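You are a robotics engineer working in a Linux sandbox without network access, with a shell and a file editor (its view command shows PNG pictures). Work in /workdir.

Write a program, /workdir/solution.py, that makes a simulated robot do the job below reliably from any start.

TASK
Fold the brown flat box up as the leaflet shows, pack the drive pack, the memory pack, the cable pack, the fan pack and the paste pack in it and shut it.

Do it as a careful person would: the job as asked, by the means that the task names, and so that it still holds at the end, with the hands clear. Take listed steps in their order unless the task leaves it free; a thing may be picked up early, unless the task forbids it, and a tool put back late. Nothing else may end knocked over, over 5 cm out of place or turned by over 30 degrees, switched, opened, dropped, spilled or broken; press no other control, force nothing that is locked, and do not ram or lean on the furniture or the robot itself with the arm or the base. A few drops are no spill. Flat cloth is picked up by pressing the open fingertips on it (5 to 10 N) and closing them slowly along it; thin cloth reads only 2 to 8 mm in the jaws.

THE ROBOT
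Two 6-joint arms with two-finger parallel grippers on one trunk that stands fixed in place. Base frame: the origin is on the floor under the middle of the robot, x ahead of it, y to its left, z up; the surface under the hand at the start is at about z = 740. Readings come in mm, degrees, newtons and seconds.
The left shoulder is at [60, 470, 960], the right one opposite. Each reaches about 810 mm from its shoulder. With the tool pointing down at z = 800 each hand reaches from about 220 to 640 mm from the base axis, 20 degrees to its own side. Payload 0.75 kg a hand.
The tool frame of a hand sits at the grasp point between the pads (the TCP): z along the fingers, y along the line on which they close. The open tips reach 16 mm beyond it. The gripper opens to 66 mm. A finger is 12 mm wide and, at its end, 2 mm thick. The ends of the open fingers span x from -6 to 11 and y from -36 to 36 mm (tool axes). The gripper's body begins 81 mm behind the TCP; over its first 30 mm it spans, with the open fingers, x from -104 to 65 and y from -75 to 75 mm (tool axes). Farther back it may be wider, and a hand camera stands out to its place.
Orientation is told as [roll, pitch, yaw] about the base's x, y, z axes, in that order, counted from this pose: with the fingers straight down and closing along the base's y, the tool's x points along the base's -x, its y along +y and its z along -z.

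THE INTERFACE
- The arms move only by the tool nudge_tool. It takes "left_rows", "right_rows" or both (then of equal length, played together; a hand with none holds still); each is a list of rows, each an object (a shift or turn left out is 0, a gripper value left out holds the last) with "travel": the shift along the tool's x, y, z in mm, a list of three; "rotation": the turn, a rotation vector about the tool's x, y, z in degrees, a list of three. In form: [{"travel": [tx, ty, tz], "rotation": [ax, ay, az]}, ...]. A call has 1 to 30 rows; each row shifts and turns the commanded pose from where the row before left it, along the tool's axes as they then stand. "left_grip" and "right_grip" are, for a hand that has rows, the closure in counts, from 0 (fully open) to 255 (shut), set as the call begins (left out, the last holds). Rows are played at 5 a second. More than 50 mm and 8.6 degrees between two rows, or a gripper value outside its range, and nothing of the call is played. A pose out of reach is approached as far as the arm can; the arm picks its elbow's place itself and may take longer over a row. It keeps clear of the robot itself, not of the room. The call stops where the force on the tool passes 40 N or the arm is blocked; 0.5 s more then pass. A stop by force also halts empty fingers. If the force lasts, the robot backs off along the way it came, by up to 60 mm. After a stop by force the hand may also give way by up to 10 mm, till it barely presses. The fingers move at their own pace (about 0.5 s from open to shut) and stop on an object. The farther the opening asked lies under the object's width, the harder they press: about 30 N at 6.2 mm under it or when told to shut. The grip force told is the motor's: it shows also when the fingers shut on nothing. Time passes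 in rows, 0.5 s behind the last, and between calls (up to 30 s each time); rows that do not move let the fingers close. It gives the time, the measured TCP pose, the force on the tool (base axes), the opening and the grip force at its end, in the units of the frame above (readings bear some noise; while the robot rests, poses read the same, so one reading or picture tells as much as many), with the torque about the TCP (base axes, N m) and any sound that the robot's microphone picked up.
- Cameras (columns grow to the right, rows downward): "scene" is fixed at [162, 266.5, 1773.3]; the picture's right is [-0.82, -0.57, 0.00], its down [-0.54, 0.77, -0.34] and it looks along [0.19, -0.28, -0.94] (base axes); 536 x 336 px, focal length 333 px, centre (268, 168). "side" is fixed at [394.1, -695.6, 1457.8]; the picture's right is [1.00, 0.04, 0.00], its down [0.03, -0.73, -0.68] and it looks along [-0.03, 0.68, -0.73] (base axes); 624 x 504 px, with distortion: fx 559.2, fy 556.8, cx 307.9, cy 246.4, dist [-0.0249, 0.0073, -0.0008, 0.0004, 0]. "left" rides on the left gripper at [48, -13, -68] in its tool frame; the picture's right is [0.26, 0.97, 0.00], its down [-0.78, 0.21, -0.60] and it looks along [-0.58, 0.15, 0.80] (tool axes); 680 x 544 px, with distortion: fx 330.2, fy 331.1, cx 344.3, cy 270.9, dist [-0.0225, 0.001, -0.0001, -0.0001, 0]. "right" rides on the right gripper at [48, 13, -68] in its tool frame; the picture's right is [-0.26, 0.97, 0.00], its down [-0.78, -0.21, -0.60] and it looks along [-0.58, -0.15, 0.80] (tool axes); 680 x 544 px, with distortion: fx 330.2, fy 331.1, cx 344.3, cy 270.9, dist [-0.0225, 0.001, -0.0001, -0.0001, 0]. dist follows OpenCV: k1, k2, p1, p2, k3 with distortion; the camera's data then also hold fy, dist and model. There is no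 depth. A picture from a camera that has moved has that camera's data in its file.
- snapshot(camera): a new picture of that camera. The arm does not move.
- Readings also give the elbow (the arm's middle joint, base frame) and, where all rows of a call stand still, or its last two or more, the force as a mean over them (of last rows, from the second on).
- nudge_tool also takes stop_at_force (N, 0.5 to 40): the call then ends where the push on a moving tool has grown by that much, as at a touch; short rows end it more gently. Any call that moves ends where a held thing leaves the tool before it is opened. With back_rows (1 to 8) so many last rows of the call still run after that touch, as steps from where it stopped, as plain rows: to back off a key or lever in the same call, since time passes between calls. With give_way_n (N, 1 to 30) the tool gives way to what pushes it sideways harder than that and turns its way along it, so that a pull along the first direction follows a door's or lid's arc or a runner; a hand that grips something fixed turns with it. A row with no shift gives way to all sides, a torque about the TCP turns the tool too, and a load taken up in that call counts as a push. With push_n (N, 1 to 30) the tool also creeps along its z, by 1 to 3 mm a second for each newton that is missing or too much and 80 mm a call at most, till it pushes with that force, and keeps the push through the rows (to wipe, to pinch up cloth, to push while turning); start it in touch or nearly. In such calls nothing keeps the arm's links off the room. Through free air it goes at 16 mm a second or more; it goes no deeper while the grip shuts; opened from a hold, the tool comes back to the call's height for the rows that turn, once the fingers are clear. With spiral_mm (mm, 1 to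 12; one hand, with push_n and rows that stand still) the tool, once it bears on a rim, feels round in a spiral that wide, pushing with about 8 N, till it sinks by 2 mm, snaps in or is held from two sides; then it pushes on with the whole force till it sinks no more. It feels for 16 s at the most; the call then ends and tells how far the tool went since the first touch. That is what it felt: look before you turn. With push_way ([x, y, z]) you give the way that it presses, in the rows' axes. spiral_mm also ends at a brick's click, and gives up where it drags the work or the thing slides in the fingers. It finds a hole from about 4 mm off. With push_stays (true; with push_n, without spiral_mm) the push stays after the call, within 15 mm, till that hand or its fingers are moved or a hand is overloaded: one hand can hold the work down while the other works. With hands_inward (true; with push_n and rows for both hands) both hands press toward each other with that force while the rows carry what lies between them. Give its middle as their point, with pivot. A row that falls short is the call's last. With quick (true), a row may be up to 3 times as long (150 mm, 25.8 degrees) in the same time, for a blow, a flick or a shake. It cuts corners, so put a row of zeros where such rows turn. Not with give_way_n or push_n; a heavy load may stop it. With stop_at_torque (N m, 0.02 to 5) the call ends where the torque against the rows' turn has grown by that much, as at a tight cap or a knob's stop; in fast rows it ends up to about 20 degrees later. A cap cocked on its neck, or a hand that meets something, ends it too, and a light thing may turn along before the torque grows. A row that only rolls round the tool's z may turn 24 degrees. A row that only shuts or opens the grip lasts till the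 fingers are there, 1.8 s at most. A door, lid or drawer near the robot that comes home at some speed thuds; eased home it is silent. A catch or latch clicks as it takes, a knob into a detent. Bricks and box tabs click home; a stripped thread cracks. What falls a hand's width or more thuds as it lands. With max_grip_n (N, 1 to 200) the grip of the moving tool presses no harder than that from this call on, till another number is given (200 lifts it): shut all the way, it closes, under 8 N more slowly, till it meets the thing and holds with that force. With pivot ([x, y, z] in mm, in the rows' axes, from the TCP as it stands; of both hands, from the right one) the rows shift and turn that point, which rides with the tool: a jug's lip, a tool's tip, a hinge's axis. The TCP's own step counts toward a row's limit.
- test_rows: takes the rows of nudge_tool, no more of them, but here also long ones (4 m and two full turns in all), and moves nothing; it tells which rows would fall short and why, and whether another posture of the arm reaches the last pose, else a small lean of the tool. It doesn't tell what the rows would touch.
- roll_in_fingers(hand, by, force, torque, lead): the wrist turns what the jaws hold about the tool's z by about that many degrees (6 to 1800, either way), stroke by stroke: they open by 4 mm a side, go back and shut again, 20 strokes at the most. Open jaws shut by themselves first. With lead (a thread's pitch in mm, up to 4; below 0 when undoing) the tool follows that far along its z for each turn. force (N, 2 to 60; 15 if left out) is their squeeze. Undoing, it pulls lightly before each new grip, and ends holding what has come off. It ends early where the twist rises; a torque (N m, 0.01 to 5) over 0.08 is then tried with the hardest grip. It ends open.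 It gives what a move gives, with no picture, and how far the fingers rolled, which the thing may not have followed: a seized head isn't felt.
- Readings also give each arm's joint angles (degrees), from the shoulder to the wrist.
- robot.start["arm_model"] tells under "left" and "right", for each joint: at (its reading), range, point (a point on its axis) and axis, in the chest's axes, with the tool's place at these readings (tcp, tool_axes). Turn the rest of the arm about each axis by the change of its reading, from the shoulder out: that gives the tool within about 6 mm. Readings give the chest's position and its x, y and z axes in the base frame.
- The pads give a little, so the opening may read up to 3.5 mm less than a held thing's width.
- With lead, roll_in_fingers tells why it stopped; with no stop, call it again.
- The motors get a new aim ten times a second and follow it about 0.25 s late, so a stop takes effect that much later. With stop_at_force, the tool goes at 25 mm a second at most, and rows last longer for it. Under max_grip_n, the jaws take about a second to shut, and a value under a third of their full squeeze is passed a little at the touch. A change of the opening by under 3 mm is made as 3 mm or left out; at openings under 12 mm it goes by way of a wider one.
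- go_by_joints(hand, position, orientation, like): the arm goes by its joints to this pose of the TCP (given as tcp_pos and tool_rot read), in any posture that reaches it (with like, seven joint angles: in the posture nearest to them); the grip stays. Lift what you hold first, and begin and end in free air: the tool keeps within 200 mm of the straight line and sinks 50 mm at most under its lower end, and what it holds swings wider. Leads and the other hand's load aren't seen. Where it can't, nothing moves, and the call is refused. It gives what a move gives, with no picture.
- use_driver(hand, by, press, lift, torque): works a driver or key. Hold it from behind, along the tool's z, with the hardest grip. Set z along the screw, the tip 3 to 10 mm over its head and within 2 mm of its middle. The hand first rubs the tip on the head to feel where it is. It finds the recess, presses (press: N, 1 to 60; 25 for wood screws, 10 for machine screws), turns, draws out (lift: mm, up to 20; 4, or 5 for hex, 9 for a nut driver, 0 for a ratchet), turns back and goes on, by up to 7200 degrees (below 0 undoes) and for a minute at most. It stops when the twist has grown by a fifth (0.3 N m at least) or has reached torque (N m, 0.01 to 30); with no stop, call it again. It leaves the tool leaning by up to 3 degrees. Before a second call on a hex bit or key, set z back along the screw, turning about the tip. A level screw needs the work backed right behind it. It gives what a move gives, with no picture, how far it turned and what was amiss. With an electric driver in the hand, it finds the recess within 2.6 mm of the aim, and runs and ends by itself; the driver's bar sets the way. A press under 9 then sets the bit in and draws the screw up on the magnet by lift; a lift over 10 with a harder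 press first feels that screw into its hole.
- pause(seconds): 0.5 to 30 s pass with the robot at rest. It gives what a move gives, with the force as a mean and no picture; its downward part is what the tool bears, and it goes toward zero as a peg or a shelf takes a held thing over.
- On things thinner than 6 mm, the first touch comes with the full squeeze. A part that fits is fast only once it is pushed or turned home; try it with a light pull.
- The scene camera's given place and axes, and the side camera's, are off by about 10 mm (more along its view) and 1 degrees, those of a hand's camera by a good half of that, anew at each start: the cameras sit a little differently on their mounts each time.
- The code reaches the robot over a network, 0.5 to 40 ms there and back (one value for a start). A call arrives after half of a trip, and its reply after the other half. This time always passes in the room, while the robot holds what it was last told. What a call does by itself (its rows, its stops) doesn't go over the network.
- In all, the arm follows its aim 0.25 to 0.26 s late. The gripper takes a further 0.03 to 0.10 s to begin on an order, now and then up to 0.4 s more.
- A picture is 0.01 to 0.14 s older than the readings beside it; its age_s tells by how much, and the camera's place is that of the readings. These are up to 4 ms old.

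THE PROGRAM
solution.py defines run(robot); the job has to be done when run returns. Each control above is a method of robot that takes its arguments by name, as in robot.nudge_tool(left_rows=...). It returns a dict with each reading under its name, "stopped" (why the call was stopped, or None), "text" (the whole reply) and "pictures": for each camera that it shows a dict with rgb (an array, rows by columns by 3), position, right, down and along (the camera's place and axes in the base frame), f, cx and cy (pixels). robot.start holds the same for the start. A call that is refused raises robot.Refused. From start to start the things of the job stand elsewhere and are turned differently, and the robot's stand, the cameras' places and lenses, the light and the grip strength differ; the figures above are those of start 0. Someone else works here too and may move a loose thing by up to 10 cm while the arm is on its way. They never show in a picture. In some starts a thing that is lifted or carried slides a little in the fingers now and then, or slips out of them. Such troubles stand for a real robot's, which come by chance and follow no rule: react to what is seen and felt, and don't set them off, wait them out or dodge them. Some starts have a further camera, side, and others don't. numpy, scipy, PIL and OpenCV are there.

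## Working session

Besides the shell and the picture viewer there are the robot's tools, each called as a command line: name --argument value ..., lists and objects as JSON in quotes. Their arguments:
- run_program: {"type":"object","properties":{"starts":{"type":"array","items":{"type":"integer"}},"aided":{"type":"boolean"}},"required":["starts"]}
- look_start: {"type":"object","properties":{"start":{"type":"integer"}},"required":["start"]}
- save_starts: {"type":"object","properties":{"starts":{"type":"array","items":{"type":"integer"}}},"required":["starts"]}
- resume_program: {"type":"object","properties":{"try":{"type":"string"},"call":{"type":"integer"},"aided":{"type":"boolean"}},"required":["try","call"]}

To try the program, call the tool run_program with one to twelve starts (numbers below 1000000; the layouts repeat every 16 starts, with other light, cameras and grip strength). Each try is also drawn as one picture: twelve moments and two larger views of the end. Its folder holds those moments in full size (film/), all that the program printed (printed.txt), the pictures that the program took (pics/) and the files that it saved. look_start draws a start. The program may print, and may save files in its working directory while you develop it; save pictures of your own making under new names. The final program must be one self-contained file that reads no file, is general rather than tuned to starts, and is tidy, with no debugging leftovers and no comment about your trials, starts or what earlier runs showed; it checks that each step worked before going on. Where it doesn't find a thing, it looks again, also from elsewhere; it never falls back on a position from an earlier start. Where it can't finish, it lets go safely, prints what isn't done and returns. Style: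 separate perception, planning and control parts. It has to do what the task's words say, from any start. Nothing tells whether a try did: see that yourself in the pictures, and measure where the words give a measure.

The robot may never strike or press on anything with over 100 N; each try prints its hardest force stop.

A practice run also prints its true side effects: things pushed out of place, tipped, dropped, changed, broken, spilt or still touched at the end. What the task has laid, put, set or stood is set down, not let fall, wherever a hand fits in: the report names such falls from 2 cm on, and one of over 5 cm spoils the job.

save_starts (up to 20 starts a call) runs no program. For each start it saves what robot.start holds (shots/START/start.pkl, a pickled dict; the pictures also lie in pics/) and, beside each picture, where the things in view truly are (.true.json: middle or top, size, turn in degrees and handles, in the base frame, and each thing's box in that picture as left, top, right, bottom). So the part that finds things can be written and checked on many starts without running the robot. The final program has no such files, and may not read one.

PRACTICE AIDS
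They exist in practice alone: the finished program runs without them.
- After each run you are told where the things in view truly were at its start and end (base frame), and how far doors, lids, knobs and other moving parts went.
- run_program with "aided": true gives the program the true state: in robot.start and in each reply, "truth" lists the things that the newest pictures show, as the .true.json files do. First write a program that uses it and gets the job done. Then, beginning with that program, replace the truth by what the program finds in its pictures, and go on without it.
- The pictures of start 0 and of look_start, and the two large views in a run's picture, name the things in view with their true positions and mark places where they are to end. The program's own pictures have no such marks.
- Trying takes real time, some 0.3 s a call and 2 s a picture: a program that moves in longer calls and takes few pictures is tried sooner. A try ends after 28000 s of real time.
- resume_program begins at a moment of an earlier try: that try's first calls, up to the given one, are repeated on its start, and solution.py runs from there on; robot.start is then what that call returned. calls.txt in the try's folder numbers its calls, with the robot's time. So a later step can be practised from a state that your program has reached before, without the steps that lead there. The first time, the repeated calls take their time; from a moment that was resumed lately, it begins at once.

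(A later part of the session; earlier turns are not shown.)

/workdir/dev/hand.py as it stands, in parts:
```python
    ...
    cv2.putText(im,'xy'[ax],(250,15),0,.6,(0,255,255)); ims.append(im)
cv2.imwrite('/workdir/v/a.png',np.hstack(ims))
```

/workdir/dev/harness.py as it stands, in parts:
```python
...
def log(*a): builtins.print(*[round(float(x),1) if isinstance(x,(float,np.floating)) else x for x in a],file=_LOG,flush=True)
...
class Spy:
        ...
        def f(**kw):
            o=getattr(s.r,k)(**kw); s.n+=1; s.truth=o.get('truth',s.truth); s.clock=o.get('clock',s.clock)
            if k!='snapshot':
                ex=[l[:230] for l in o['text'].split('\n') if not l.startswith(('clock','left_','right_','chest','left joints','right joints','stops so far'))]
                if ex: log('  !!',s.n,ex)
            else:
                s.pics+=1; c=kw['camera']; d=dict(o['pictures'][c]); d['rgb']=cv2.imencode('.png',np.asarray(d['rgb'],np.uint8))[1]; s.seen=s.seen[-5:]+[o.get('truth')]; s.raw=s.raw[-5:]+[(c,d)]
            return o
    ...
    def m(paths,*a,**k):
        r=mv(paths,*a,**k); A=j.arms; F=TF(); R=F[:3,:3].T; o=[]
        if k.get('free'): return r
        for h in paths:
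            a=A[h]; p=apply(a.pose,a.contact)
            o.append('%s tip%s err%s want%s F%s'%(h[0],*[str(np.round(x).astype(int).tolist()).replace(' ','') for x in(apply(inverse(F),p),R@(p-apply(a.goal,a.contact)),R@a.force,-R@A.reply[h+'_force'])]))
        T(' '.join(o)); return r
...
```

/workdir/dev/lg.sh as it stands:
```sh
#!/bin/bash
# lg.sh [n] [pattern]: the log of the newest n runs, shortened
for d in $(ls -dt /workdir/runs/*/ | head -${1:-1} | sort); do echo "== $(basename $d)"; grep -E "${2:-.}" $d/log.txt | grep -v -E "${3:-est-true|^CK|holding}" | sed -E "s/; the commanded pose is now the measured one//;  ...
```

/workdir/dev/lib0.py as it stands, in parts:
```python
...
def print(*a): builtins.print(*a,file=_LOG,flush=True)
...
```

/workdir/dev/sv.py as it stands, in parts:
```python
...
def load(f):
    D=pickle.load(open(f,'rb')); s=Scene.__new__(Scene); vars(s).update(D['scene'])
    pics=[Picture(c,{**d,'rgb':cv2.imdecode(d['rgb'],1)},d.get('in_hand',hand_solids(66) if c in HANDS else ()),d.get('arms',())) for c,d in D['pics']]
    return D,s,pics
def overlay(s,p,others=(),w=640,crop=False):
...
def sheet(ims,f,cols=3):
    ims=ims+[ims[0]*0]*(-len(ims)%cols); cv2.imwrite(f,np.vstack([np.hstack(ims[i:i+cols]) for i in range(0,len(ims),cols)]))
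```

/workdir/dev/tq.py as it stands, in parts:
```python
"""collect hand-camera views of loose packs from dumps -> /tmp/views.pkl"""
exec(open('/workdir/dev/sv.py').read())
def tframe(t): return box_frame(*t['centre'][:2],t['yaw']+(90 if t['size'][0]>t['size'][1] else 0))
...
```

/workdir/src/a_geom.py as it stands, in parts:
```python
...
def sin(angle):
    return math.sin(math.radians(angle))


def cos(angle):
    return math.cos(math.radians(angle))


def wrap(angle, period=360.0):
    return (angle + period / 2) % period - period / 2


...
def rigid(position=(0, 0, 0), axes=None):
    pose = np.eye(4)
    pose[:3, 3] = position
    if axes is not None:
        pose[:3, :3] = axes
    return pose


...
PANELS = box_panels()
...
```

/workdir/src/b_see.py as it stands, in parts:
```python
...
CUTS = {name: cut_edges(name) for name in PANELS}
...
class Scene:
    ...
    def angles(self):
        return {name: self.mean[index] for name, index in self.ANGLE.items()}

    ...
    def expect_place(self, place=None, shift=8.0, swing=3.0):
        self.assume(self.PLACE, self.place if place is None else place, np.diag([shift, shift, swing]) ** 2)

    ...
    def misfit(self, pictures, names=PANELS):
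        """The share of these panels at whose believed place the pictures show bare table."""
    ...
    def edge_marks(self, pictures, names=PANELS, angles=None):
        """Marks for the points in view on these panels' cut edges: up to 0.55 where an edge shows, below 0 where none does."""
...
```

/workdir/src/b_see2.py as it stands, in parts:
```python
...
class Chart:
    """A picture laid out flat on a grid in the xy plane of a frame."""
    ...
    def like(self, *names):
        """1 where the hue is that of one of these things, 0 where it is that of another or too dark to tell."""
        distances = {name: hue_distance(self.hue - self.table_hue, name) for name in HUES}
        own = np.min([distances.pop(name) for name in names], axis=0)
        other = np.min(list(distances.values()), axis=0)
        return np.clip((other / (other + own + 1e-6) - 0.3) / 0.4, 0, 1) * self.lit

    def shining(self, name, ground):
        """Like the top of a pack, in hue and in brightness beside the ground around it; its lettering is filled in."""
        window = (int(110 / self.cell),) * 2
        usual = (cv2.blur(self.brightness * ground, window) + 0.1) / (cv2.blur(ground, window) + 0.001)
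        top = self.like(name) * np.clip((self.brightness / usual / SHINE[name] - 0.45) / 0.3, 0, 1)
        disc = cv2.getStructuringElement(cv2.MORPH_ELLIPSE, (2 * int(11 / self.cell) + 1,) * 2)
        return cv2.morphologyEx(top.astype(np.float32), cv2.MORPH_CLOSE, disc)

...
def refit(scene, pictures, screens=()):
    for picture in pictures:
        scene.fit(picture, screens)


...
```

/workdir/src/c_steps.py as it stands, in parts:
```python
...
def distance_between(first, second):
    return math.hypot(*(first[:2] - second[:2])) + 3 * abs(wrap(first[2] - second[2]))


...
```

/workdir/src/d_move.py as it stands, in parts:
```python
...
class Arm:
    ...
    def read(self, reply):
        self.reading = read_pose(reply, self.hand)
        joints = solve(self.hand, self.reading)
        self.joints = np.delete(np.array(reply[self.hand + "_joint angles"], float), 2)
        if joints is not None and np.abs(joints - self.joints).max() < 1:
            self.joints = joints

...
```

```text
truly, parts that move: brown flat box lid flap turns from 90 (shut) to 0 (open) degrees: 0 at the start, 0 to 107.1 on the way, 58.6 at the end; brown flat box lid turns from 90 (shut) to 0 (open) degrees: 0 at the start, -3.1 to 10.8 on the way, -0.1 at the end; brown flat box left lid wing turns from 90 (shut) to 0 (open) degrees: 0 at the start, 0 to 169.9 on the way, 99.8 at the end; brown flat box left side turns from 90 (shut) to 0 (open) degrees: 0 at the start, 0 to 125.8 on the way, 88.9 at the end; brown flat box right lid wing turns from 90 (shut) to 0 (open) degrees: 0 at the start, 0 to 170.4 on the way, 99.7 at the end; brown flat box back wall turns from 90 (shut) to 0 (open) degrees: -0 at the start, -0 to 37.1 on the way, 37.1 at the end; brown flat box front wall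 turns from 90 (shut) to 0 (open) degrees: -0 at the start, -0 to 90.5 on the way, 89.5 at the end; brown flat box left front ear turns from 90 (shut) to 0 (open) degrees: -0 at the start, -3.8 to 150 on the way, 89.6 at the end

start 32: the program ran to its end; ended at 774 s after 509 calls; force stops 0; side effects: none; picture: runs/062_start32/film.png
truly, at the start (base frame, mm): brown flat box middle [399.0, -46.0, 741.0], turned 10.0 degrees; drive pack middle [545.0, 363.0, 748.0], turned 126.0 degrees; brown flat box inside top [399.0, -44.0, 743.0], turned 10.0 degrees; memory pack middle [636.0, 197.0, 748.0], turned 166.0 degrees; cable pack middle [371.0, -332.0, 749.0], turned -174.0 degrees; fan pack middle [598.0, -342.0, 749.0], turned 22.0 degrees; paste pack middle [362.0, 427.0, 749.0], turned -118.0 degrees; brown flat box lid middle [362.0, 172.0, 741.0], turned to 0.0 degrees (shut 90.0, open 0.0); brown flat box lid flap middle [344.0, 274.0, 741.0], turned to 0.0 degrees (shut 90.0, open 0.0); brown flat box right lid wing middle [477.0, 195.0, 741.0], turned to 0.0 degrees (shut 90.0, open 0.0); brown flat box back wall middle [380.0, 66.0, 741.0], turned to -0.0 degrees (shut 90.0, open 0.0); brown flat box left lid wing middle [245.0, 156.0, 741.0], turned to 0.0 degrees (shut 90.0, open 0.0); brown flat box left front ear middle [292.0, -178.0, 741.0], turned to -0.0 degrees (shut 90.0, open 0.0); brown flat box right back ear middle [506.0, 87.0, 741.0], turned to 0.0 degrees (shut 90.0, open 0.0); brown flat box left side middle [273.0, -67.0, 741.0], turned to 0.0 degrees (shut 90.0, open 0.0); brown flat box front wall middle [418.0, -158.0, 741.0], turned to -0.0 degrees (shut 90.0, open 0.0)
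truly, at the end (base frame, mm): brown flat box middle [422.0, -72.0, 741.0], turned -2.0 degrees; drive pack middle [423.0, -73.0, 751.0], turned -1.0 degrees; brown flat box inside top [422.0, -71.0, 743.0], turned -2.0 degrees; memory pack middle [663.0, 190.0, 748.0], turned 167.0 degrees; cable pack middle [371.0, -427.0, 749.0], turned -82.0 degrees; fan pack middle [598.0, -342.0, 749.0], turned 22.0 degrees; paste pack middle [362.0, 427.0, 749.0], turned -118.0 degrees; brown flat box left lid wing middle [332.0, 116.0, 840.0], turned to 95.6 degrees (shut 90.0, open 0.0); brown flat box lid flap middle [429.0, 186.0, 892.0], turned to 58.0 degrees (shut 90.0, open 0.0); brown flat box lid middle [427.0, 123.0, 821.0], turned to -0.2 degrees (shut 90.0, open 0.0); brown flat box left front ear middle [347.0, -154.0, 769.0], turned to 89.6 degrees (shut 90.0, open 0.0); brown flat box left back ear middle [351.0, 10.0, 769.0], turned to 95.9 degrees (shut 90.0, open 0.0); brown flat box wall top middle [420.0, -156.0, 795.0], turned to 81.2 degrees (shut 90.0, open 0.0); brown flat box back wall middle [425.0, 36.0, 757.0], turned to 36.6 degrees (shut 90.0, open 0.0); brown flat box front wall middle [420.0, -159.0, 768.0], turned to 89.5 degrees (shut 90.0, open 0.0); brown flat box inner wall middle [420.0, -152.0, 769.0], turned to 97.9 degrees (shut 90.0, open 0.0)
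truly, parts that move: brown flat box lid turns from 90 (shut) to 0 (open) degrees: 0 at the start, -3.6 to 10.5 on the way, -0.2 at the end; brown flat box lid flap turns from 90 (shut) to 0 (open) degrees: 0 at the start, 0 to 106.3 on the way, 58 at the end; brown flat box right lid wing turns from 90 (shut) to 0 (open) degrees: 0 at the start, 0 to 165.3 on the way, 96.4 at the end; brown flat box back wall turns from 90 (shut) to 0 (open) degrees: -0 at the start, -0 to 36.6 on the way, 36.6 at the end; brown flat box left lid wing turns from 90 (shut) to 0 (open) degrees: 0 at the start, 0 to 163.2 on the way, 95.6 at the end; brown flat box left front ear turns from 90 (shut) to 0 (open) degrees: -0 at the start, -70 to 147.3 on the way, 89.6 at the end; brown flat box right back ear turns from 90 (shut) to 0 (open) degrees: 0 at the start, -52.3 to 165 on the way, 96 at the end; brown flat box left side turns from 90 (shut) to 0 (open) degrees: 0 at the start, 0 to 158.3 on the way, 88.9 at the end

start 34: the program ran to its end; ended at 1008 s after 685 calls; force stops 2, the hardest at 43 N; side effects: none; picture: runs/062_start34/film.png
truly, at the start (base frame, mm): brown flat box middle [412.0, -15.0, 741.0], turned -6.0 degrees; drive pack middle [643.0, 300.0, 748.0], turned -166.0 degrees; brown flat box inside top [413.0, -13.0, 743.0], turned -6.0 degrees; memory pack middle [615.0, 477.0, 748.0], turned -153.0 degrees; cable pack middle [361.0, -408.0, 749.0], turned 10.0 degrees; fan pack middle [404.0, -291.0, 749.0], turned -44.0 degrees; paste pack middle [498.0, 493.0, 749.0], turned -42.0 degrees; brown flat box left lid wing middle [319.0, 221.0, 741.0], turned to 0.0 degrees (shut 90.0, open 0.0); brown flat box lid middle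 [436.0, 205.0, 741.0], turned to 0.0 degrees (shut 90.0, open 0.0); brown flat box lid flap middle [447.0, 308.0, 741.0], turned to 0.0 degrees (shut 90.0, open 0.0); brown flat box left back ear middle [297.0, 111.0, 741.0], turned to 0.0 degrees (shut 90.0, open 0.0); brown flat box left front ear middle [273.0, -113.0, 741.0], turned to -0.0 degrees (shut 90.0, open 0.0); brown flat box back wall middle [424.0, 98.0, 741.0], turned to -0.0 degrees (shut 90.0, open 0.0); brown flat box left side middle [285.0, -1.0, 741.0], turned to 0.0 degrees (shut 90.0, open 0.0); brown flat box front wall middle [400.0, -127.0, 741.0], turned to -0.0 degrees (shut 90.0, open 0.0); brown flat box wall top middle [397.0, -157.0, 741.0], turned to -0.0 degrees (shut 90.0, open 0.0)
truly, at the end (base frame, mm): brown flat box middle [427.0, -81.0, 741.0], turned 4.0 degrees; drive pack middle [419.0, -89.0, 751.0], turned 2.0 degrees; brown flat box inside top [427.0, -79.0, 743.0], turned 4.0 degrees; memory pack middle [369.0, -86.0, 751.0], turned -176.0 degrees; cable pack middle [479.0, -78.0, 752.0], turned 3.0 degrees; fan pack middle [374.0, -87.0, 769.0], turned 6.0 degrees; paste pack middle [427.0, -82.0, 769.0], turned 5.0 degrees; brown flat box left lid wing middle [332.0, -84.0, 771.0], turned to 96.4 degrees (shut 90.0, open 0.0); brown flat box left side middle [326.0, -89.0, 768.0], turned to 89.8 degrees (shut 90.0, open 0.0); brown flat box lid middle [426.0, -74.0, 791.0], turned to 94.2 degrees (shut 90.0, open 0.0); brown flat box left back ear middle [349.0, -5.0, 768.0], turned to 92.9 degrees (shut 90.0, open 0.0); brown flat box left front ear middle [361.0, -170.0, 768.0], turned to 89.6 degrees (shut 90.0, open 0.0); brown flat box wall top middle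 [433.0, -164.0, 795.0], turned to 79.4 degrees (shut 90.0, open 0.0); brown flat box back wall middle [420.0, 6.0, 768.0], turned to 88.1 degrees (shut 90.0, open 0.0); brown flat box inner wall middle [433.0, -160.0, 770.0], turned to 99.7 degrees (shut 90.0, open 0.0); brown flat box lid flap middle [433.0, -156.0, 766.0], turned to 85.6 degrees (shut 90.0, open 0.0)
truly, parts that move: brown flat box left lid wing turns from 90 (shut) to 0 (open) degrees: 0 at the start, 0 to 164.5 on the way, 96.4 at the end; brown flat box lid turns from 90 (shut) to 0 (open) degrees: 0 at the start, -1.8 to 94.3 on the way, 94.2 at the end; brown flat box lid flap turns from 90 (shut) to 0 (open) degrees: 0 at the start, 0 to 107.6 on the way, 85.6 at the end; brown flat box left back ear turns from 90 (shut) to 0 (open) degrees: 0 at the start, -58.2 to 166.5 on the way, 92.9 at the end; brown flat box left front ear turns from 90 (shut) to 0 (open) degrees: -0 at the start, -58.2 to 152 on the way, 89.6 at the end; brown flat box back wall turns from 90 (shut) to 0 (open) degrees: -0 at the start, -0 to 90.7 on the way, 88.1 at the end; brown flat box left side turns from 90 (shut) to 0 (open) degrees: 0 at the start, 0 to 154.8 on the way, 89.8 at the end; brown flat box front wall turns from 90 (shut) to 0 (open) degrees: -0 at the start, -0 to 91.2 on the way, 89.6 at the end

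start 35: the program ran to its end; ended at 412 s after 245 calls; force stops 1, the hardest at 40 N; side effects: none; picture: runs/062_start35/film.png
truly, at the start (base frame, mm): brown flat box middle [399.0, 32.0, 741.0], turned 180.0 degrees; drive pack middle [537.0, 287.0, 748.0], turned -121.0 degrees; brown flat box inside top [399.0, 31.0, 743.0], turned 180.0 degrees; memory pack middle [330.0, 287.0, 748.0], turned -91.0 degrees; cable pack middle [495.0, -413.0, 749.0], turned 92.0 degrees; fan pack middle [388.0, -441.0, 749.0], turned -61.0 degrees; paste pack middle [354.0, 369.0, 749.0], turned -84.0 degrees; brown flat box wall top middle [399.0, 176.0, 741.0], turned to -0.0 degrees (shut 90.0, open 0.0); brown flat box front wall middle [399.0, 146.0, 741.0], turned to -0.0 degrees (shut 90.0, open 0.0); brown flat box inner wall middle [399.0, 205.0, 741.0], turned to -0.0 degrees (shut 90.0, open 0.0); brown flat box right front ear middle [271.0, 145.0, 741.0], turned to -0.0 degrees (shut 90.0, open 0.0); brown flat box left front ear middle [527.0, 145.0, 741.0], turned to -0.0 degrees (shut 90.0, open 0.0); brown flat box right side middle [271.0, 32.0, 741.0], turned to 0.0 degrees (shut 90.0, open 0.0); brown flat box left side middle [527.0, 32.0, 741.0], turned to 0.0 degrees (shut 90.0, open 0.0); brown flat box right back ear middle [271.0, -80.0, 741.0], turned to 0.0 degrees (shut 90.0, open 0.0); brown flat box right lid wing middle [281.0, -192.0, 741.0], turned to 0.0 degrees (shut 90.0, open 0.0)
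truly, at the end (base frame, mm): brown flat box middle [418.0, 40.0, 741.0], turned 173.0 degrees; drive pack middle [572.0, 348.0, 748.0], turned -104.0 degrees; brown flat box inside top [417.0, 38.0, 743.0], turned 173.0 degrees; memory pack middle [269.0, 319.0, 748.0], turned -89.0 degrees; cable pack middle [495.0, -413.0, 749.0], turned 92.0 degrees; fan pack middle [388.0, -441.0, 749.0], turned -61.0 degrees; paste pack middle [354.0, 369.0, 749.0], turned -84.0 degrees; brown flat box right back ear middle [296.0, -58.0, 767.0], turned to -1.3 degrees (shut 90.0, open 0.0); brown flat box right front ear middle [350.0, 133.0, 774.0], turned to 89.0 degrees (shut 90.0, open 0.0); brown flat box right lid wing middle [273.0, -168.0, 743.0], turned to 0.1 degrees (shut 90.0, open 0.0); brown flat box lid middle [390.0, -179.0, 743.0], turned to -1.7 degrees (shut 90.0, open 0.0); brown flat box right side middle [311.0, 54.0, 767.0], turned to 76.6 degrees (shut 90.0, open 0.0); brown flat box back wall middle [404.0, -72.0, 742.0], turned to 1.5 degrees (shut 90.0, open 0.0); brown flat box wall top middle [436.0, 182.0, 742.0], turned to 0.0 degrees (shut 90.0, open 0.0); brown flat box front wall middle [432.0, 153.0, 742.0], turned to 0.0 degrees (shut 90.0, open 0.0); brown flat box inner wall middle [439.0, 211.0, 742.0], turned to 0.0 degrees (shut 90.0, open 0.0)
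truly, parts that move: brown flat box wall top turns from 90 (shut) to 0 (open) degrees: -0 at the start, -0 to -0 on the way, 0 at the end; brown flat box front wall turns from 90 (shut) to 0 (open) degrees: -0 at the start, -0 to 1.7 on the way, 0 at the end; brown flat box inner wall turns from 90 (shut) to 0 (open) degrees: -0 at the start, -0 to -0 on the way, 0 at the end; brown flat box right front ear turns from 90 (shut) to 0 (open) degrees: -0 at the start, -7.1 to 152.9 on the way, 89 at the end; brown flat box left front ear turns from 90 (shut) to 0 (open) degrees: -0 at the start, -63.9 to -0 on the way, -28.4 at the end; brown flat box right side turns from 90 (shut) to 0 (open) degrees: 0 at the start, 0 to 138.3 on the way, 76.6 at the end; brown flat box left side turns from 90 (shut) to 0 (open) degrees: 0 at the start, 0 to 158 on the way, 86.9 at the end; brown flat box right back ear turns from 90 (shut) to 0 (open) degrees: 0 at the start, -7.1 to 0 on the way, -1.3 at the end

start 39: the program ran to its end; ended at 1032 s after 700 calls; force stops 1, the hardest at 40 N; side effects: none; picture: runs/062_start39/film.png
truly, at the start (base frame, mm): brown flat box middle [439.0, -99.0, 741.0], turned 3.0 degrees; drive pack middle [583.0, 351.0, 748.0], turned -17.0 degrees; brown flat box inside top [439.0, -97.0, 743.0], turned 3.0 degrees; memory pack middle [423.0, 327.0, 748.0], turned -133.0 degrees; cable pack middle [607.0, -329.0, 749.0], turned -16.0 degrees; fan pack middle [461.0, -379.0, 749.0], turned -83.0 degrees; paste pack middle [405.0, 466.0, 749.0], turned 15.0 degrees; brown flat box left front ear middle [317.0, -218.0, 741.0], turned to -0.0 degrees (shut 90.0, open 0.0); brown flat box front wall middle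 [445.0, -212.0, 741.0], turned to -0.0 degrees (shut 90.0, open 0.0); brown flat box left lid wing middle [311.0, 120.0, 741.0], turned to 0.0 degrees (shut 90.0, open 0.0); brown flat box wall top middle [446.0, -242.0, 741.0], turned to -0.0 degrees (shut 90.0, open 0.0); brown flat box left side middle [311.0, -105.0, 741.0], turned to 0.0 degrees (shut 90.0, open 0.0); brown flat box inner wall middle [448.0, -271.0, 741.0], turned to -0.0 degrees (shut 90.0, open 0.0); brown flat box lid middle [428.0, 122.0, 741.0], turned to 0.0 degrees (shut 90.0, open 0.0); brown flat box left back ear middle [306.0, 7.0, 741.0], turned to 0.0 degrees (shut 90.0, open 0.0); brown flat box lid flap middle [423.0, 225.0, 741.0], turned to 0.0 degrees (shut 90.0, open 0.0)
truly, at the end (base frame, mm): brown flat box middle [425.0, -70.0, 741.0], turned 4.0 degrees; drive pack middle [418.0, -67.0, 751.0], turned 180.0 degrees; memory pack middle [371.0, -72.0, 751.0], turned 4.0 degrees; cable pack middle [479.0, -66.0, 752.0], turned 3.0 degrees; fan pack middle [373.0, -74.0, 768.0], turned 4.0 degrees; paste pack middle [428.0, -70.0, 769.0], turned -175.0 degrees; brown flat box left lid wing middle [329.0, -73.0, 771.0], turned to 94.6 degrees (shut 90.0, open 0.0); brown flat box left side middle [323.0, -77.0, 768.0], turned to 89.8 degrees (shut 90.0, open 0.0); brown flat box lid middle [424.0, -64.0, 791.0], turned to 93.7 degrees (shut 90.0, open 0.0); brown flat box left back ear middle [347.0, 6.0, 768.0], turned to 94.2 degrees (shut 90.0, open 0.0); brown flat box left front ear middle [359.0, -158.0, 768.0], turned to 89.6 degrees (shut 90.0, open 0.0); brown flat box wall top middle [431.0, -153.0, 795.0], turned to 80.3 degrees (shut 90.0, open 0.0); brown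 flat box inner wall middle [430.0, -150.0, 770.0], turned to 98.9 degrees (shut 90.0, open 0.0); brown flat box back wall middle [419.0, 17.0, 768.0], turned to 88.6 degrees (shut 90.0, open 0.0); brown flat box lid flap middle [430.0, -145.0, 766.0], turned to 86.2 degrees (shut 90.0, open 0.0); brown flat box front wall middle [431.0, -157.0, 768.0], turned to 89.6 degrees (shut 90.0, open 0.0)
truly, parts that move: brown flat box left front ear turns from 90 (shut) to 0 (open) degrees: -0 at the start, -1.2 to 150.7 on the way, 89.6 at the end; brown flat box front wall turns from 90 (shut) to 0 (open) degrees: -0 at the start, -0 to 90.5 on the way, 89.6 at the end; brown flat box left lid wing turns from 90 (shut) to 0 (open) degrees: 0 at the start, 0 to 161.8 on the way, 94.6 at the end; brown flat box wall top turns from 90 (shut) to 0 (open) degrees: -0 at the start, -0.2 to 96.7 on the way, 80.3 at the end; brown flat box left side turns from 90 (shut) to 0 (open) degrees: 0 at the start, 0 to 134.9 on the way, 89.8 at the end; brown flat box inner wall turns from 90 (shut) to 0 (open) degrees: -0 at the start, -0 to 111.4 on the way, 98.9 at the end; brown flat box lid turns from 90 (shut) to 0 (open) degrees: 0 at the start, -3.5 to 93.7 on the way, 93.7 at the end; brown flat box left back ear turns from 90 (shut) to 0 (open) degrees: 0 at the start, -1.4 to 160.8 on the way, 94.2 at the end

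start 40: the program ran to its end; ended at 393 s after 270 calls; force stops 0; side effects: none; picture: runs/062_start40/film.png
truly, at the start (base frame, mm): brown flat box middle [443.0, -132.0, 741.0], turned 32.0 degrees; drive pack middle [522.0, 290.0, 748.0], turned 39.0 degrees; brown flat box inside top [442.0, -131.0, 743.0], turned 32.0 degrees; memory pack middle [402.0, 283.0, 748.0], turned 128.0 degrees; cable pack middle [556.0, -413.0, 749.0], turned -145.0 degrees; fan pack middle [308.0, -421.0, 749.0], turned -56.0 degrees; paste pack middle [374.0, 406.0, 749.0], turned -126.0 degrees; brown flat box left front ear middle [395.0, -296.0, 741.0], turned to -0.0 degrees (shut 90.0, open 0.0); brown flat box left side middle [335.0, -201.0, 741.0], turned to 0.0 degrees (shut 90.0, open 0.0); brown flat box front wall middle [504.0, -228.0, 741.0], turned to -0.0 degrees (shut 90.0, open 0.0); brown flat box wall top middle [520.0, -253.0, 741.0], turned to -0.0 degrees (shut 90.0, open 0.0); brown flat box inner wall middle [535.0, -278.0, 741.0], turned to -0.0 degrees (shut 90.0, open 0.0); brown flat box left back ear middle [275.0, -105.0, 741.0], turned to 0.0 degrees (shut 90.0, open 0.0); brown flat box back wall middle [383.0, -36.0, 741.0], turned to -0.0 degrees (shut 90.0, open 0.0); brown flat box right front ear middle [611.0, -159.0, 741.0], turned to -0.0 degrees (shut 90.0, open 0.0); brown flat box right side middle [552.0, -64.0, 741.0], turned to 0.0 degrees (shut 90.0, open 0.0)
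truly, at the end (base frame, mm): brown flat box middle [418.0, -47.0, 741.0], turned 7.0 degrees; drive pack middle [524.0, 372.0, 748.0], turned 79.0 degrees; brown flat box inside top [418.0, -45.0, 743.0], turned 7.0 degrees; memory pack middle [449.0, 474.0, 748.0], turned 92.0 degrees; cable pack middle [556.0, -413.0, 749.0], turned -145.0 degrees; fan pack middle [308.0, -421.0, 749.0], turned -56.0 degrees; paste pack middle [374.0, 406.0, 749.0], turned -126.0 degrees; brown flat box left front ear middle [313.0, -168.0, 767.0], turned to -33.7 degrees (shut 90.0, open 0.0); brown flat box left back ear middle [287.0, 45.0, 767.0], turned to -33.7 degrees (shut 90.0, open 0.0); brown flat box left lid wing middle [274.0, 162.0, 742.0], turned to 0.1 degrees (shut 90.0, open 0.0); brown flat box left side middle [316.0, -59.0, 768.0], turned to 87.0 degrees (shut 90.0, open 0.0); brown flat box lid middle [392.0, 173.0, 742.0], turned to -0.7 degrees (shut 90.0, open 0.0); brown flat box back wall middle [405.0, 65.0, 742.0], turned to 0.6 degrees (shut 90.0, open 0.0); brown flat box wall top middle [435.0, -189.0, 742.0], turned to -0.0 degrees (shut 90.0, open 0.0); brown flat box front wall middle [432.0, -160.0, 742.0], turned to 0.0 degrees (shut 90.0, open 0.0); brown flat box inner wall middle [439.0, -218.0, 742.0], turned to -0.0 degrees (shut 90.0, open 0.0)
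truly, parts that move: brown flat box left front ear turns from 90 (shut) to 0 (open) degrees: -0 at the start, -64.7 to -0 on the way, -33.7 at the end; brown flat box left side turns from 90 (shut) to 0 (open) degrees: 0 at the start, 0 to 156.7 on the way, 87 at the end; brown flat box front wall turns from 90 (shut) to 0 (open) degrees: -0 at the start, -0 to 0.1 on the way, 0 at the end; brown flat box wall top turns from 90 (shut) to 0 (open) degrees: -0 at the start, -0 to -0 on the way, -0 at the end; brown flat box inner wall turns from 90 (shut) to 0 (open) degrees: -0 at the start, -0 to -0 on the way, -0 at the end; brown flat box left back ear turns from 90 (shut) to 0 (open) degrees: 0 at the start, -64.6 to 0 on the way, -33.7 at the end; brown flat box back wall turns from 90 (shut) to 0 (open) degrees: -0 at the start, -0 to 15.4 on the way, 0.6 at the end; brown flat box right front ear turns from 90 (shut) to 0 (open) degrees: -0 at the start, -64.7 to 0.4 on the way, -29.9 at the end

start 41: the program ran to its end; ended at 346 s after 232 calls; force stops 0; side effects: none; picture: runs/062_start41/film.png
truly, at the start (base frame, mm): brown flat box middle [352.0, -67.0, 741.0], turned -30.0 degrees; drive pack middle [336.0, 301.0, 748.0], turned 61.0 degrees; brown flat box inside top [353.0, -65.0, 743.0], turned -30.0 degrees; memory pack middle [304.0, 440.0, 748.0], turned -161.0 degrees; cable pack middle [449.0, -309.0, 749.0], turned -64.0 degrees; fan pack middle [292.0, -436.0, 749.0], turned -108.0 degrees; paste pack middle [483.0, 374.0, 749.0], turned 91.0 degrees; brown flat box left lid wing middle [361.0, 187.0, 741.0], turned to 0.0 degrees (shut 90.0, open 0.0); brown flat box lid middle [462.0, 125.0, 741.0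], turned to 0.0 degrees (shut 90.0, open 0.0); brown flat box left back ear middle [296.0, 95.0, 741.0], turned to 0.0 degrees (shut 90.0, open 0.0); brown flat box lid flap middle [513.0, 215.0, 741.0], turned to 0.0 degrees (shut 90.0, open 0.0); brown flat box front wall middle [295.0, -165.0, 741.0], turned to -0.0 degrees (shut 90.0, open 0.0); brown flat box left front ear middle [185.0, -101.0, 741.0], turned to -0.0 degrees (shut 90.0, open 0.0); brown flat box wall top middle [281.0, -191.0, 741.0], turned to -0.0 degrees (shut 90.0, open 0.0); brown flat box back wall middle [408.0, 32.0, 741.0], turned to -0.0 degrees (shut 90.0, open 0.0); brown flat box left side middle [240.0, -3.0, 741.0], turned to 0.0 degrees (shut 90.0, open 0.0)
truly, at the end (base frame, mm): brown flat box middle [415.0, -46.0, 741.0], turned 7.0 degrees; drive pack middle [442.0, 451.0, 748.0], turned 87.0 degrees; brown flat box inside top [414.0, -45.0, 743.0], turned 7.0 degrees; memory pack middle [304.0, 440.0, 748.0], turned -161.0 degrees; cable pack middle [491.0, -376.0, 749.0], turned -78.0 degrees; fan pack middle [292.0, -436.0, 749.0], turned -108.0 degrees; paste pack middle [483.0, 374.0, 749.0], turned 91.0 degrees; brown flat box left front ear middle [311.0, -168.0, 767.0], turned to -28.7 degrees (shut 90.0, open 0.0); brown flat box left back ear middle [286.0, 48.0, 767.0], turned to -28.9 degrees (shut 90.0, open 0.0); brown flat box left lid wing middle [272.0, 163.0, 743.0], turned to 0.1 degrees (shut 90.0, open 0.0); brown flat box left side middle [312.0, -58.0, 768.0], turned to 87.1 degrees (shut 90.0, open 0.0); brown flat box lid middle [389.0, 173.0, 743.0], turned to -1.3 degrees (shut 90.0, open 0.0); brown flat box back wall middle [402.0, 66.0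, 742.0], turned to 1.3 degrees (shut 90.0, open 0.0); brown flat box wall top middle [431.0, -189.0, 742.0], turned to -0.0 degrees (shut 90.0, open 0.0); brown flat box front wall middle [428.0, -159.0, 742.0], turned to 0.0 degrees (shut 90.0, open 0.0); brown flat box inner wall middle [434.0, -218.0, 742.0], turned to -0.0 degrees (shut 90.0, open 0.0)
truly, parts that move: brown flat box left lid wing turns from 90 (shut) to 0 (open) degrees: 0 at the start, 0 to 0.1 on the way, 0.1 at the end; brown flat box lid turns from 90 (shut) to 0 (open) degrees: 0 at the start, -1.4 to 0 on the way, -1.3 at the end; brown flat box left back ear turns from 90 (shut) to 0 (open) degrees: 0 at the start, -58 to 0 on the way, -28.9 at the end; brown flat box lid flap turns from 90 (shut) to 0 (open) degrees: 0 at the start, 0 to 0 on the way, 0 at the end; brown flat box front wall turns from 90 (shut) to 0 (open) degrees: -0 at the start, -0 to 1.8 on the way, 0 at the end; brown flat box left front ear turns from 90 (shut) to 0 (open) degrees: -0 at the start, -58 to -0 on the way, -28.7 at the end; brown flat box wall top turns from 90 (shut) to 0 (open) degrees: -0 at the start, -0 to -0 on the way, -0 at the end; brown flat box back wall turns from 90 (shut) to 0 (open) degrees: -0 at the start, -0 to 15.3 on the way, 1.3 at the end
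```

```bash
cd /workdir; W=150 dev/lg.sh 12 'FAILED|GIVEN|NOFIT|stopped|Error|ROUTE.* -' 'zzz' | grep -v 'left the tool' | uniq -c | cut -c5-
```

```text
  1 == 062_start26
  1  !! 265 ['stopped in row 2 (right hand): the force on the tool passed its limit at 51 N ']
  1 FAILED: the arms were stopped (stopped in row 2 (right hand): the force on the tool passed its limit at 51 N )
  1 == 062_start27
  1 [177] NOFIT [0.2 5.2 0.5] mf 0.027 m 0.05/228
  1 FAILED: the box isn't where it was
  1 [198] NOFIT [0.6 5.1 0.6] mf 0.023 m 0.08/200
  1 FAILED: the box isn't where it was
  1 [218] NOFIT [0.2 5.4 0.5] mf 0.014 m 0.06/187
  1 FAILED: the box isn't where it was
  1 [231] NOFIT [-0.3 6. 0.6] mf 0.016 m 0.01/292
  1 FAILED: the box isn't where it was
  1 GIVEN UP folding front ear+
  1 == 062_start28
  1 FAILED: the fingers closed to 0.0 mm at the memory pack
  1 == 062_start29
  1  !! 329 ['stopped in row 1 (right hand): the force on the tool passed its limit at 52 N ']
  1 FAILED: the arms were stopped (stopped in row 1 (right hand): the force on the tool passed its limit at 52 N )
  1 FAILED: the fingers closed to 0.0 mm at the drive pack
  1 == 062_start30
  1 == 062_start31
  1 [173] NOFIT [ 2.6 -4.5 -0.6] mf 0.007 m 0.04/191
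  1 FAILED: the box isn't where it was
  1 [271] NOFIT [ 3.2 -4.1 -0.3] mf 0.013 m 0.09/285
  1 FAILED: the box isn't where it was
  1  !! 331 ['stopped in row 1 (right hand): the force on the tool passed its limit at 54 N ']
  1 FAILED: the arms were stopped (stopped in row 1 (right hand): the force on the tool passed its limit at 54 N )
  1 FAILED: the fingers closed to 0.0 mm at the drive pack
  3 FAILED: the drive pack isn't where it was
  1 GIVEN UP packing the drive pack
  1 == 062_start32
  1 FAILED: the fingers closed to 0.0 mm at the memory pack
  4 FAILED: there is no spot to put the memory pack
  1 GIVEN UP moving for memory
  1 == 062_start34
  1  !! 267 ['stopped in row 2 (right hand): the force on the tool passed its limit at 43 N ']
  1 FAILED: the arms were stopped (stopped in row 2 (right hand): the force on the tool passed its limit at 43 N )
  1  !! 303 ['stopped in row 1 (right hand): the force on the tool passed its limit at 40 N ']
  1 FAILED: the arms were stopped (stopped in row 1 (right hand): the force on the tool passed its limit at 40 N )
  1 == 062_start35
  1 FAILED: the fingers closed to 0.0 mm at the memory pack
  1  !! 142 ['stopped in row 2 (right hand): the force on the tool passed its limit at 40 N ']
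  1 FAILED: the arms were stopped (stopped in row 2 (right hand): the force on the tool passed its limit at 40 N )
  1 [197] NOFIT [-2.9 2.4 -0.2] mf 0.022 m 0.07/232
  1 FAILED: the box isn't where it was
  1 [210] NOFIT [-3. 2.2 -0.1] mf 0.018 m 0.06/355
  1 FAILED: the box isn't where it was
  1 [223] NOFIT [-3.1 2.1 -0.2] mf 0.018 m 0.06/354
  1 FAILED: the box isn't where it was
  1 [236] NOFIT [-3.2 2.3 -0.2] mf 0.017 m 0.07/360
  1 FAILED: the box isn't where it was
  1 GIVEN UP folding front ear-
  1 == 062_start39
  1  !! 123 ['stopped in row 2 (left hand): the force on the tool passed its limit at 40 N ']
  1 FAILED: the arms were stopped (stopped in row 2 (left hand): the force on the tool passed its limit at 40 N )
  1 [174] NOFIT [ 0.9 -4.4 -0.9] mf 0.008 m 0.05/207
  1 FAILED: the box isn't where it was
  1 [192] NOFIT [ 0.7 -5.3 -1.4] mf 0.009 m 0.06/185
  1 FAILED: the box isn't where it was
  1 [255] NOFIT [ 0.9 -5.4 -1. ] mf 0.010 m 0.07/235
  1 FAILED: the box isn't where it was
  1 == 062_start40
  1 [201] NOFIT [-1.1 1.5 -0.2] mf 0.007 m 0.07/187
  1 FAILED: the box isn't where it was
  1 [219] NOFIT [-1.8 1.8 0. ] mf 0.004 m 0.07/199
  1 FAILED: the box isn't where it was
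  1 [248] NOFIT [-2.2 1.8 -0.4] mf 0.005 m 0.04/345
  1 FAILED: the box isn't where it was
  1 [261] NOFIT [-2.4 1.8 -0.3] mf 0.005 m 0.06/335
  1 FAILED: the box isn't where it was
  1 GIVEN UP folding front ear+
  1 == 062_start41
  1 [177] NOFIT [ 5. -0.4 0.1] mf 0.008 m 0.08/178
  1 FAILED: the box isn't where it was
  1 [197] NOFIT [ 4.8 -1. -0.4] mf 0.013 m 0.04/185
  1 FAILED: the box isn't where it was
  1 [210] NOFIT [ 4.6 -0.8 -0.3] mf 0.015 m -0.01/329
  1 FAILED: the box isn't where it was
  1 [223] NOFIT [ 4.4 -0.7 -0.3] mf 0.016 m -0.01/337
  1 FAILED: the box isn't where it was
  1 GIVEN UP folding front ear+
```

```bash
cd /workdir && grep -h SURVEY runs/062_start27/log.txt | sed -n 4,9p | cut -c1-170; cat > /tmp/a.py <<'E'
exec(open('/workdir/dev/sv.py').read())
ims=[]
for f in('27/d_0177_look','41/d_0210_look'):
    D,s,p=load('/workdir/runs/062_start%s.pkl'%f); s.expect_place(); refit(s,p); print(f,s.place-D['place'],{n:(round(s.angles[n]),round(a)) for n,a in D['angles'].items() if abs(s.angles[n]-a)>3})
    for q in p: print('  ',q.name,{n:'%.1f/%d'%(m.mean(),len(m)) for n in PANELS for m in [s.edge_marks([q],[n]) if len(CUTS[n][0]) else []] if len(m)>5})
    ims+=[overlay(s,q,w=440) for q in p]
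sheet(ims,'/workdir/v/a.png')
E
python3 /tmp/a.py
```

```text
[149] t=257 SURVEY [ 421 -102  -18] e [0.6 4.9 0. ] mf 0.001 m 0.33/644 side-=93(93) fe-=-36(-37) be-=-39(-39)
[165] t=276 SURVEY [420 -44   8] e [-0.2  5.4  0.5] mf 0.005 m 0.26/622 
[186] t=298 SURVEY [420 -43   8] e [-0.6  6.1  0.7] mf 0.002 m 0.28/599 fe+=-36
[207] t=320 SURVEY [422 -43   8] e [-0.3  6.   0.7] mf 0.002 m 0.28/593 fe+=-37
[227] t=346 SURVEY [423 -44   9] e [-0.7  6.4  0.7] mf 0.004 m 0.28/611 fe+=-36
[240] t=364 SURVEY [423 -43   9] e [-0.8  6.5  0.7] mf 0.002 m 0.28/608 fe+=-36
27/d_0177_look [0. 5. 1.] {'side+': (92, 87)}
   scene {'front': '0.3/10', 'inner': '0.3/43', 'back': '0.3/7', 'lid': '-0.2/24', 'flap': '0.3/11', 'wing+': '0.3/7', 'side-': '-0.1/27', 'front ear-': '0.1/16', 'back ear-': '-0.6/21', 'wing-': '0.3/32'}
   right {'front ear+': '-0.4/17'}
41/d_0210_look [ 5. -1. -0.] {'back ear+': (-39, -30), 'side+': (93, 87)}
   scene {'front': '0.3/11', 'inner': '0.3/38', 'back': '0.3/6', 'lid': '-0.1/35', 'flap': '0.3/20', 'front ear-': '-0.1/12', 'back ear-': '-0.4/17', 'wing-': '0.3/30'}
   left {'front': '0.6/6', 'lid': '-0.4/20', 'side+': '-0.3/19', 'back ear+': '-0.5/23', 'wing+': '0.6/21'}
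   right {'lid': '-0.4/9', 'side+': '-0.3/21', 'back ear+': '-0.4/23', 'wing+': '0.6/6'}
```

View /workdir/v/a.png

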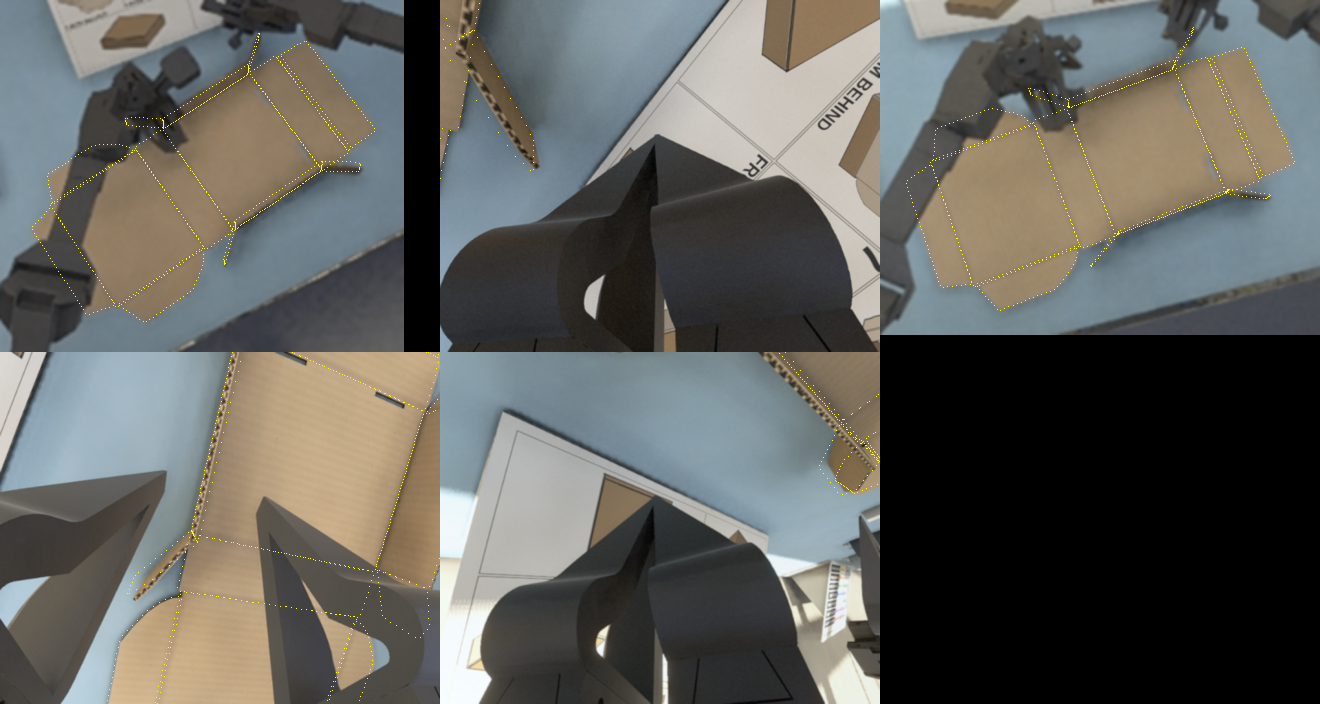

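```bash
cd /workdir && cat > dev/tl.py <<'E'
exec(open('/workdir/dev/sv.py').read())
from multiprocessing import Pool
np.set_printoptions(precision=3); cv2.setNumThreads(1)
def q(s,p):
    e=s.edge_marks(p); return s.misfit(p),e.sum()/(len(e)+10)
def one(f):
    D,s,p=load(f); rng=np.random.default_rng(int(f[-13:-9])); s.expect_place(); refit(s,p); a=q(s,p); true=s.place
    e=np.r_[true[:2]-D['place'][:2],wrap(true[2]-D['place'][2])] if D['place'] is not None else np.zeros(3)
    w=rng.uniform(0,6.28); d=rng.uniform(20,100)
    s.expect_place(s.place+[d*np.cos(w),d*np.sin(w),rng.uniform(-10,10)]); refit(s,p)
    return (f[-24:],*a,*q(s,p),distance_between(s.place,true),*e)
R=Pool(2).map(one,sorted(glob.glob('/workdir/runs/%s/d_*_look.pkl'%sys.argv[1])))
A=np.array([r[1:] for r in R]); print(len(A),'ok misfit',np.percentile(A[:,0],[50,90,99,100]),'marks',np.percentile(A[:,1],[0,1,10,50]))
b=A[:,4]>8; print('moved',b.sum(),np.percentile(A[b,2],[0,3,10,25,50]),'marks',np.percentile(A[b,3],[50,90,97,100]))
for k in sorted({r[0][:7] for r in R}):
    E=np.array([r[6:] for r in R if r[0][:7]==k]); m=np.median(E,0); print(k,m.round(1),'worst',np.abs(E-m).max(0).round(1))
E
time OMP_NUM_THREADS=1 python3 dev/tl.py '062*'; for s in 26 29 31 34 35 39; do grep -B5 'passed its limit.*\]$' runs/062_start$s/log.txt | grep -v est-true | sed -E 's/ [-+][a-z]+=-?[0-9]+//g; s/\(right hand\): the force on the tool passed its limit//' | cut -c1-130; echo; done
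```

```text
373 ok misfit [0.    0.008 0.021 0.027] marks [-0.013  0.038  0.129  0.217]
moved 203 [0.006 0.033 0.071 0.129 0.226] marks [-0.363 -0.136 -0.089  0.062]
_start2 [0.6 1.8 0.2] worst [8.5 5.1 0.8]
_start3 [-1.5 -0.5 -0.2] worst [6.6 5.8 1.9]
_start4 [-1.   0.6 -0.1] worst [6.6 1.8 0.6]
[258] shut tip(r7,93° y15) F-5,1 w11/33 | (423, -39, 743, 11, 1) bwall=2 fwall=90 innerwall=110 walltop=70
[259] rocked tip(r5,113° y15) F-8,-3 w9/24 | (423, -40, 742, 10, 0) bwall=2 fwall=90 innerwall=111 walltop=69
  !! 262 ['heard: click, click']
[263] dragged tip(r2,175° y16) F3,27 w8/16 | (423, -41, 741, 10, 0) bwall=2 fwall=90 innerwall=100 walltop=80
[264] dragged tip(r2,175° y16) F5,35 w8/16 | (423, -41, 741, 10, 0) bwall=2 fwall=90 innerwall=100 walltop=80
  !! 265 ['stopped in row 2  at 51 N (the readings are from after the stop); the commanded pose is now the measured one']

  !! 323 ['heard: click, click']
[323] shut tip(r16,90° y20) F-6,1 w11/29 | (428, -44, 746, 8, 2) bwall=2 fwall=90 innerwall=100 walltop=80
[324] rocked tip(r18,96° y18) F-8,-5 w9/29 | (428, -45, 747, 8, 3) bwall=2 fwall=90 innerwall=101 walltop=80
[326] dragged tip(r10,100° y20) F-0,17 w9/16 | (427, -47, 741, 7, 0) bwall=2 fwall=90 innerwall=101 walltop=80
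[328] dragged tip(r6,106° y20) F-2,24 w9/16 | (427, -47, 741, 7, 0) bwall=2 fwall=90 innerwall=101 walltop=80
  !! 329 ['stopped in row 1  at 52 N (the readings are from after the stop); the commanded pose is now the measured one']

[325] shut tip(r12,45° y17) F-3,-1 w12/22 | (426, -37, 743, -5, 1) bwall=2 fwall=90 innerwall=110 walltop=70
[326] rocked tip(r8,42° y17) F-9,-4 w9/17 | (425, -39, 742, -6, 0) bwall=2 fwall=90 innerwall=110 walltop=70
  !! 329 ['heard: click, click']
[329] dragged tip(r6,9° y19) F8,25 w9/14 | (424, -40, 741, -7, 0) bwall=2 fwall=90 innerwall=100 walltop=80
[330] dragged tip(r6,9° y19) F9,35 w9/14 | (424, -40, 741, -7, 0) bwall=2 fwall=90 innerwall=100 walltop=80
  !! 331 ['stopped in row 1  at 54 N (the readings are from after the stop); the commanded pose is now the measured one']

[261] under tip(r106,3° y-26) F5,3 w0/24 | (425, -39, 761, 6, 10) bwall=2 fwall=1
[263] down tip(r97,18° y-28) F6,-4 w0/23 | (427, -40, 741, 6, 0) bwall=1 fwall=15 innerwall=11 walltop=12
[264] up tip(r87,90° y-34) F5,1 w0/23 | (427, -40, 741, 6, 0) bwall=1 fwall=86 innerwall=5 walltop=6
[265] roll tip(r39,126° y-32) F6,5 w25/0 | (427, -40, 741, 6, 0) bwall=1 fwall=90 innerwall=13 walltop=25
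[266] roll tip(r47,141° y-32) F14,30 w49/0 | (428, -39, 741, 6, 0) bwall=1 fwall=91 innerwall=12 walltop=38
  !! 267 ['stopped in row 2  at 43 N (the readings are from after the stop); the commanded pose is now the measured one']
--
[296] low tip(r19,128° y-31) F9,5 w32/1 | (424, 54, 741, 0, 0) bwall=1 fwall=89 innerwall=56 walltop=96
[298] shut tip(r22,109° y-31) F-1,1 w20/24 | (424, 54, 745, 1, 2) bwall=1 fwall=91 innerwall=87 walltop=79
[299] rocked tip(r17,105° y-32) F-10,-0 w9/33 | (425, 55, 741, 1, 0) bwall=1 fwall=90 innerwall=112 walltop=68
[301] dragged tip(r16,102° y-30) F-9,14 w9/16 | (424, 54, 741, 1, 0) bwall=1 fwall=90 innerwall=106 walltop=74
[302] dragged tip(r15,102° y-30) F-7,21 w9/16 | (424, 54, 741, 1, 0) bwall=1 fwall=90 innerwall=101 walltop=80
  !! 303 ['stopped in row 1  at 40 N (the readings are from after the stop); the commanded pose is now the measured one']

right room 20.0 pen 7.1 hold None 20.0 11.5
[140] over 8 tip(r37,133° y27) F21,25 w66/0 | (426, 47, 741, -168, 0) bwall=1
[141] over 13 tip(r37,134° y27) F18,29 w66/0 | (426, 47, 741, -168, 0) bwall=1
  !! 142 ['stopped in row 2  at 40 N (the readings are from after the stop); the commanded pose is now the measured one']

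[120] over 8 tip(r40,132° y-27) F21,26 w66/0 | (437, -93, 741, -13, 0) bwall=1
[121] over 13 tip(r39,132° y-26) F16,28 w66/0 | (438, -93, 741, -13, 0) bwall=1
[122] over 18 tip(r39,132° y-27) F13,30 w66/0 | (438, -94, 741, -13, 0) bwall=1
  !! 123 ['stopped in row 2 (left hand): the force on the tool passed its limit at 40 N (the readings are from after the stop); th

real	1m40.328s
user	3m12.550s
sys	0m1.836s
```

```bash
cd /workdir && grep -h ' see ' runs/062*/log.txt | awk '{print $3,$4}' | sort | awk '{a[$1]=a[$1]" "$2} END{for(k in a)print k,a[k]}' | sed 's/ 0\./ ./g' | cut -c1-260; tail -22 runs/062_start31/log.txt | grep -v -E '^CK|SURVEY|failed' | cut -c1-140; cat > /tmp/a.py <<'E'
exec(open('/workdir/dev/sv.py').read())
import re
L=[]
for d in sorted(glob.glob('/workdir/runs/062*')):
    for l in open(d+'/log.txt'):
        m=re.match(r'\[(\d+)\] see (\w+) (-?[\d.]+)',l)
        if m: L.append((float(m[3]),d+'/d_%04d_see.pkl'%int(m[1])))
ims=[]
for sco,f in sorted(L)[:24:2]:
    D,s,(p,)=load(f); n=D['name']; ch=Chart(s,p,D['near']@rigid(Z*17),70,88,1.0)
    b=np.dstack([ch.like('table','card')*120,ch.like(n)*120,ch.shining(n,ch.like('table','card'))*255]).astype(np.uint8)
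    a=cv2.resize((255*(np.clip(p.rgb[...,::-1],0,255)/255)**.7).astype(np.uint8),(220,176),interpolation=cv2.INTER_AREA)
    im=np.hstack([a,b]); cv2.putText(im,'%s %s %.2f'%(f[-17:-8],n,sco),(3,12),0,.4,(0,255,255)); ims.append(im)
sheet(ims,'/workdir/v/a.png',3)
E
python3 /tmp/a.py
```

```text
paste  .22 .37 .42 .56 .57 .62 .69 .71 .92 .93 .93 .93 .94 .94 .94 .95
fan  .63 .63 .66 .66 .68 .73 .86 .88 .92 .92 .92 .92 .93 .93 .93 .93 .93 .93 .94 .94 .94 .94 .95 .95
drive  .31 .37 .38 .40 .42 .43 .43 .45 .47 .47 .57 .57 .58 .59 .60 .62 .62 .76 .79 .79 .81 .87 .90 .90 .91 .92 .92 .93 .93 .93 .93 .93 .93 .94 .94 .94 .94 .94 .96
memory  .77 .85 .86 .87 .87 .89 .91 .92 .93 .93 .93 .93 .93 .93 .93 .93 .94 .94 .94 .94 .94 .94 .94 .95 .95
cable  .65 .69 .79 .81 .82 .84 .85 .93 .93 .94 .94 .94 .94 .94 .94 .94 .95 .95
find drive 0.8 [459. 359.  80.]
[531] see drive 0.37 [460.6 356.7  80. ] true [451.0, 362.0, 748.0] -100.0 tilt 0
FAILED: the drive pack isn't where it was
find drive 0.8 [462. 359.  80.]
[546] see drive 0.31 [460.  356.1  80. ] true [451.0, 362.0, 748.0] -100.0 tilt 0
FAILED: the drive pack isn't where it was
find drive 0.5 [459. 353.  80.]
[561] see drive 0.38 [460.5 356.6  80. ] true [451.0, 362.0, 748.0] -100.0 tilt 0
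FAILED: the drive pack isn't where it was
find drive 0.8 [459. 359.  80.]
GIVEN UP packing the drive pack
```

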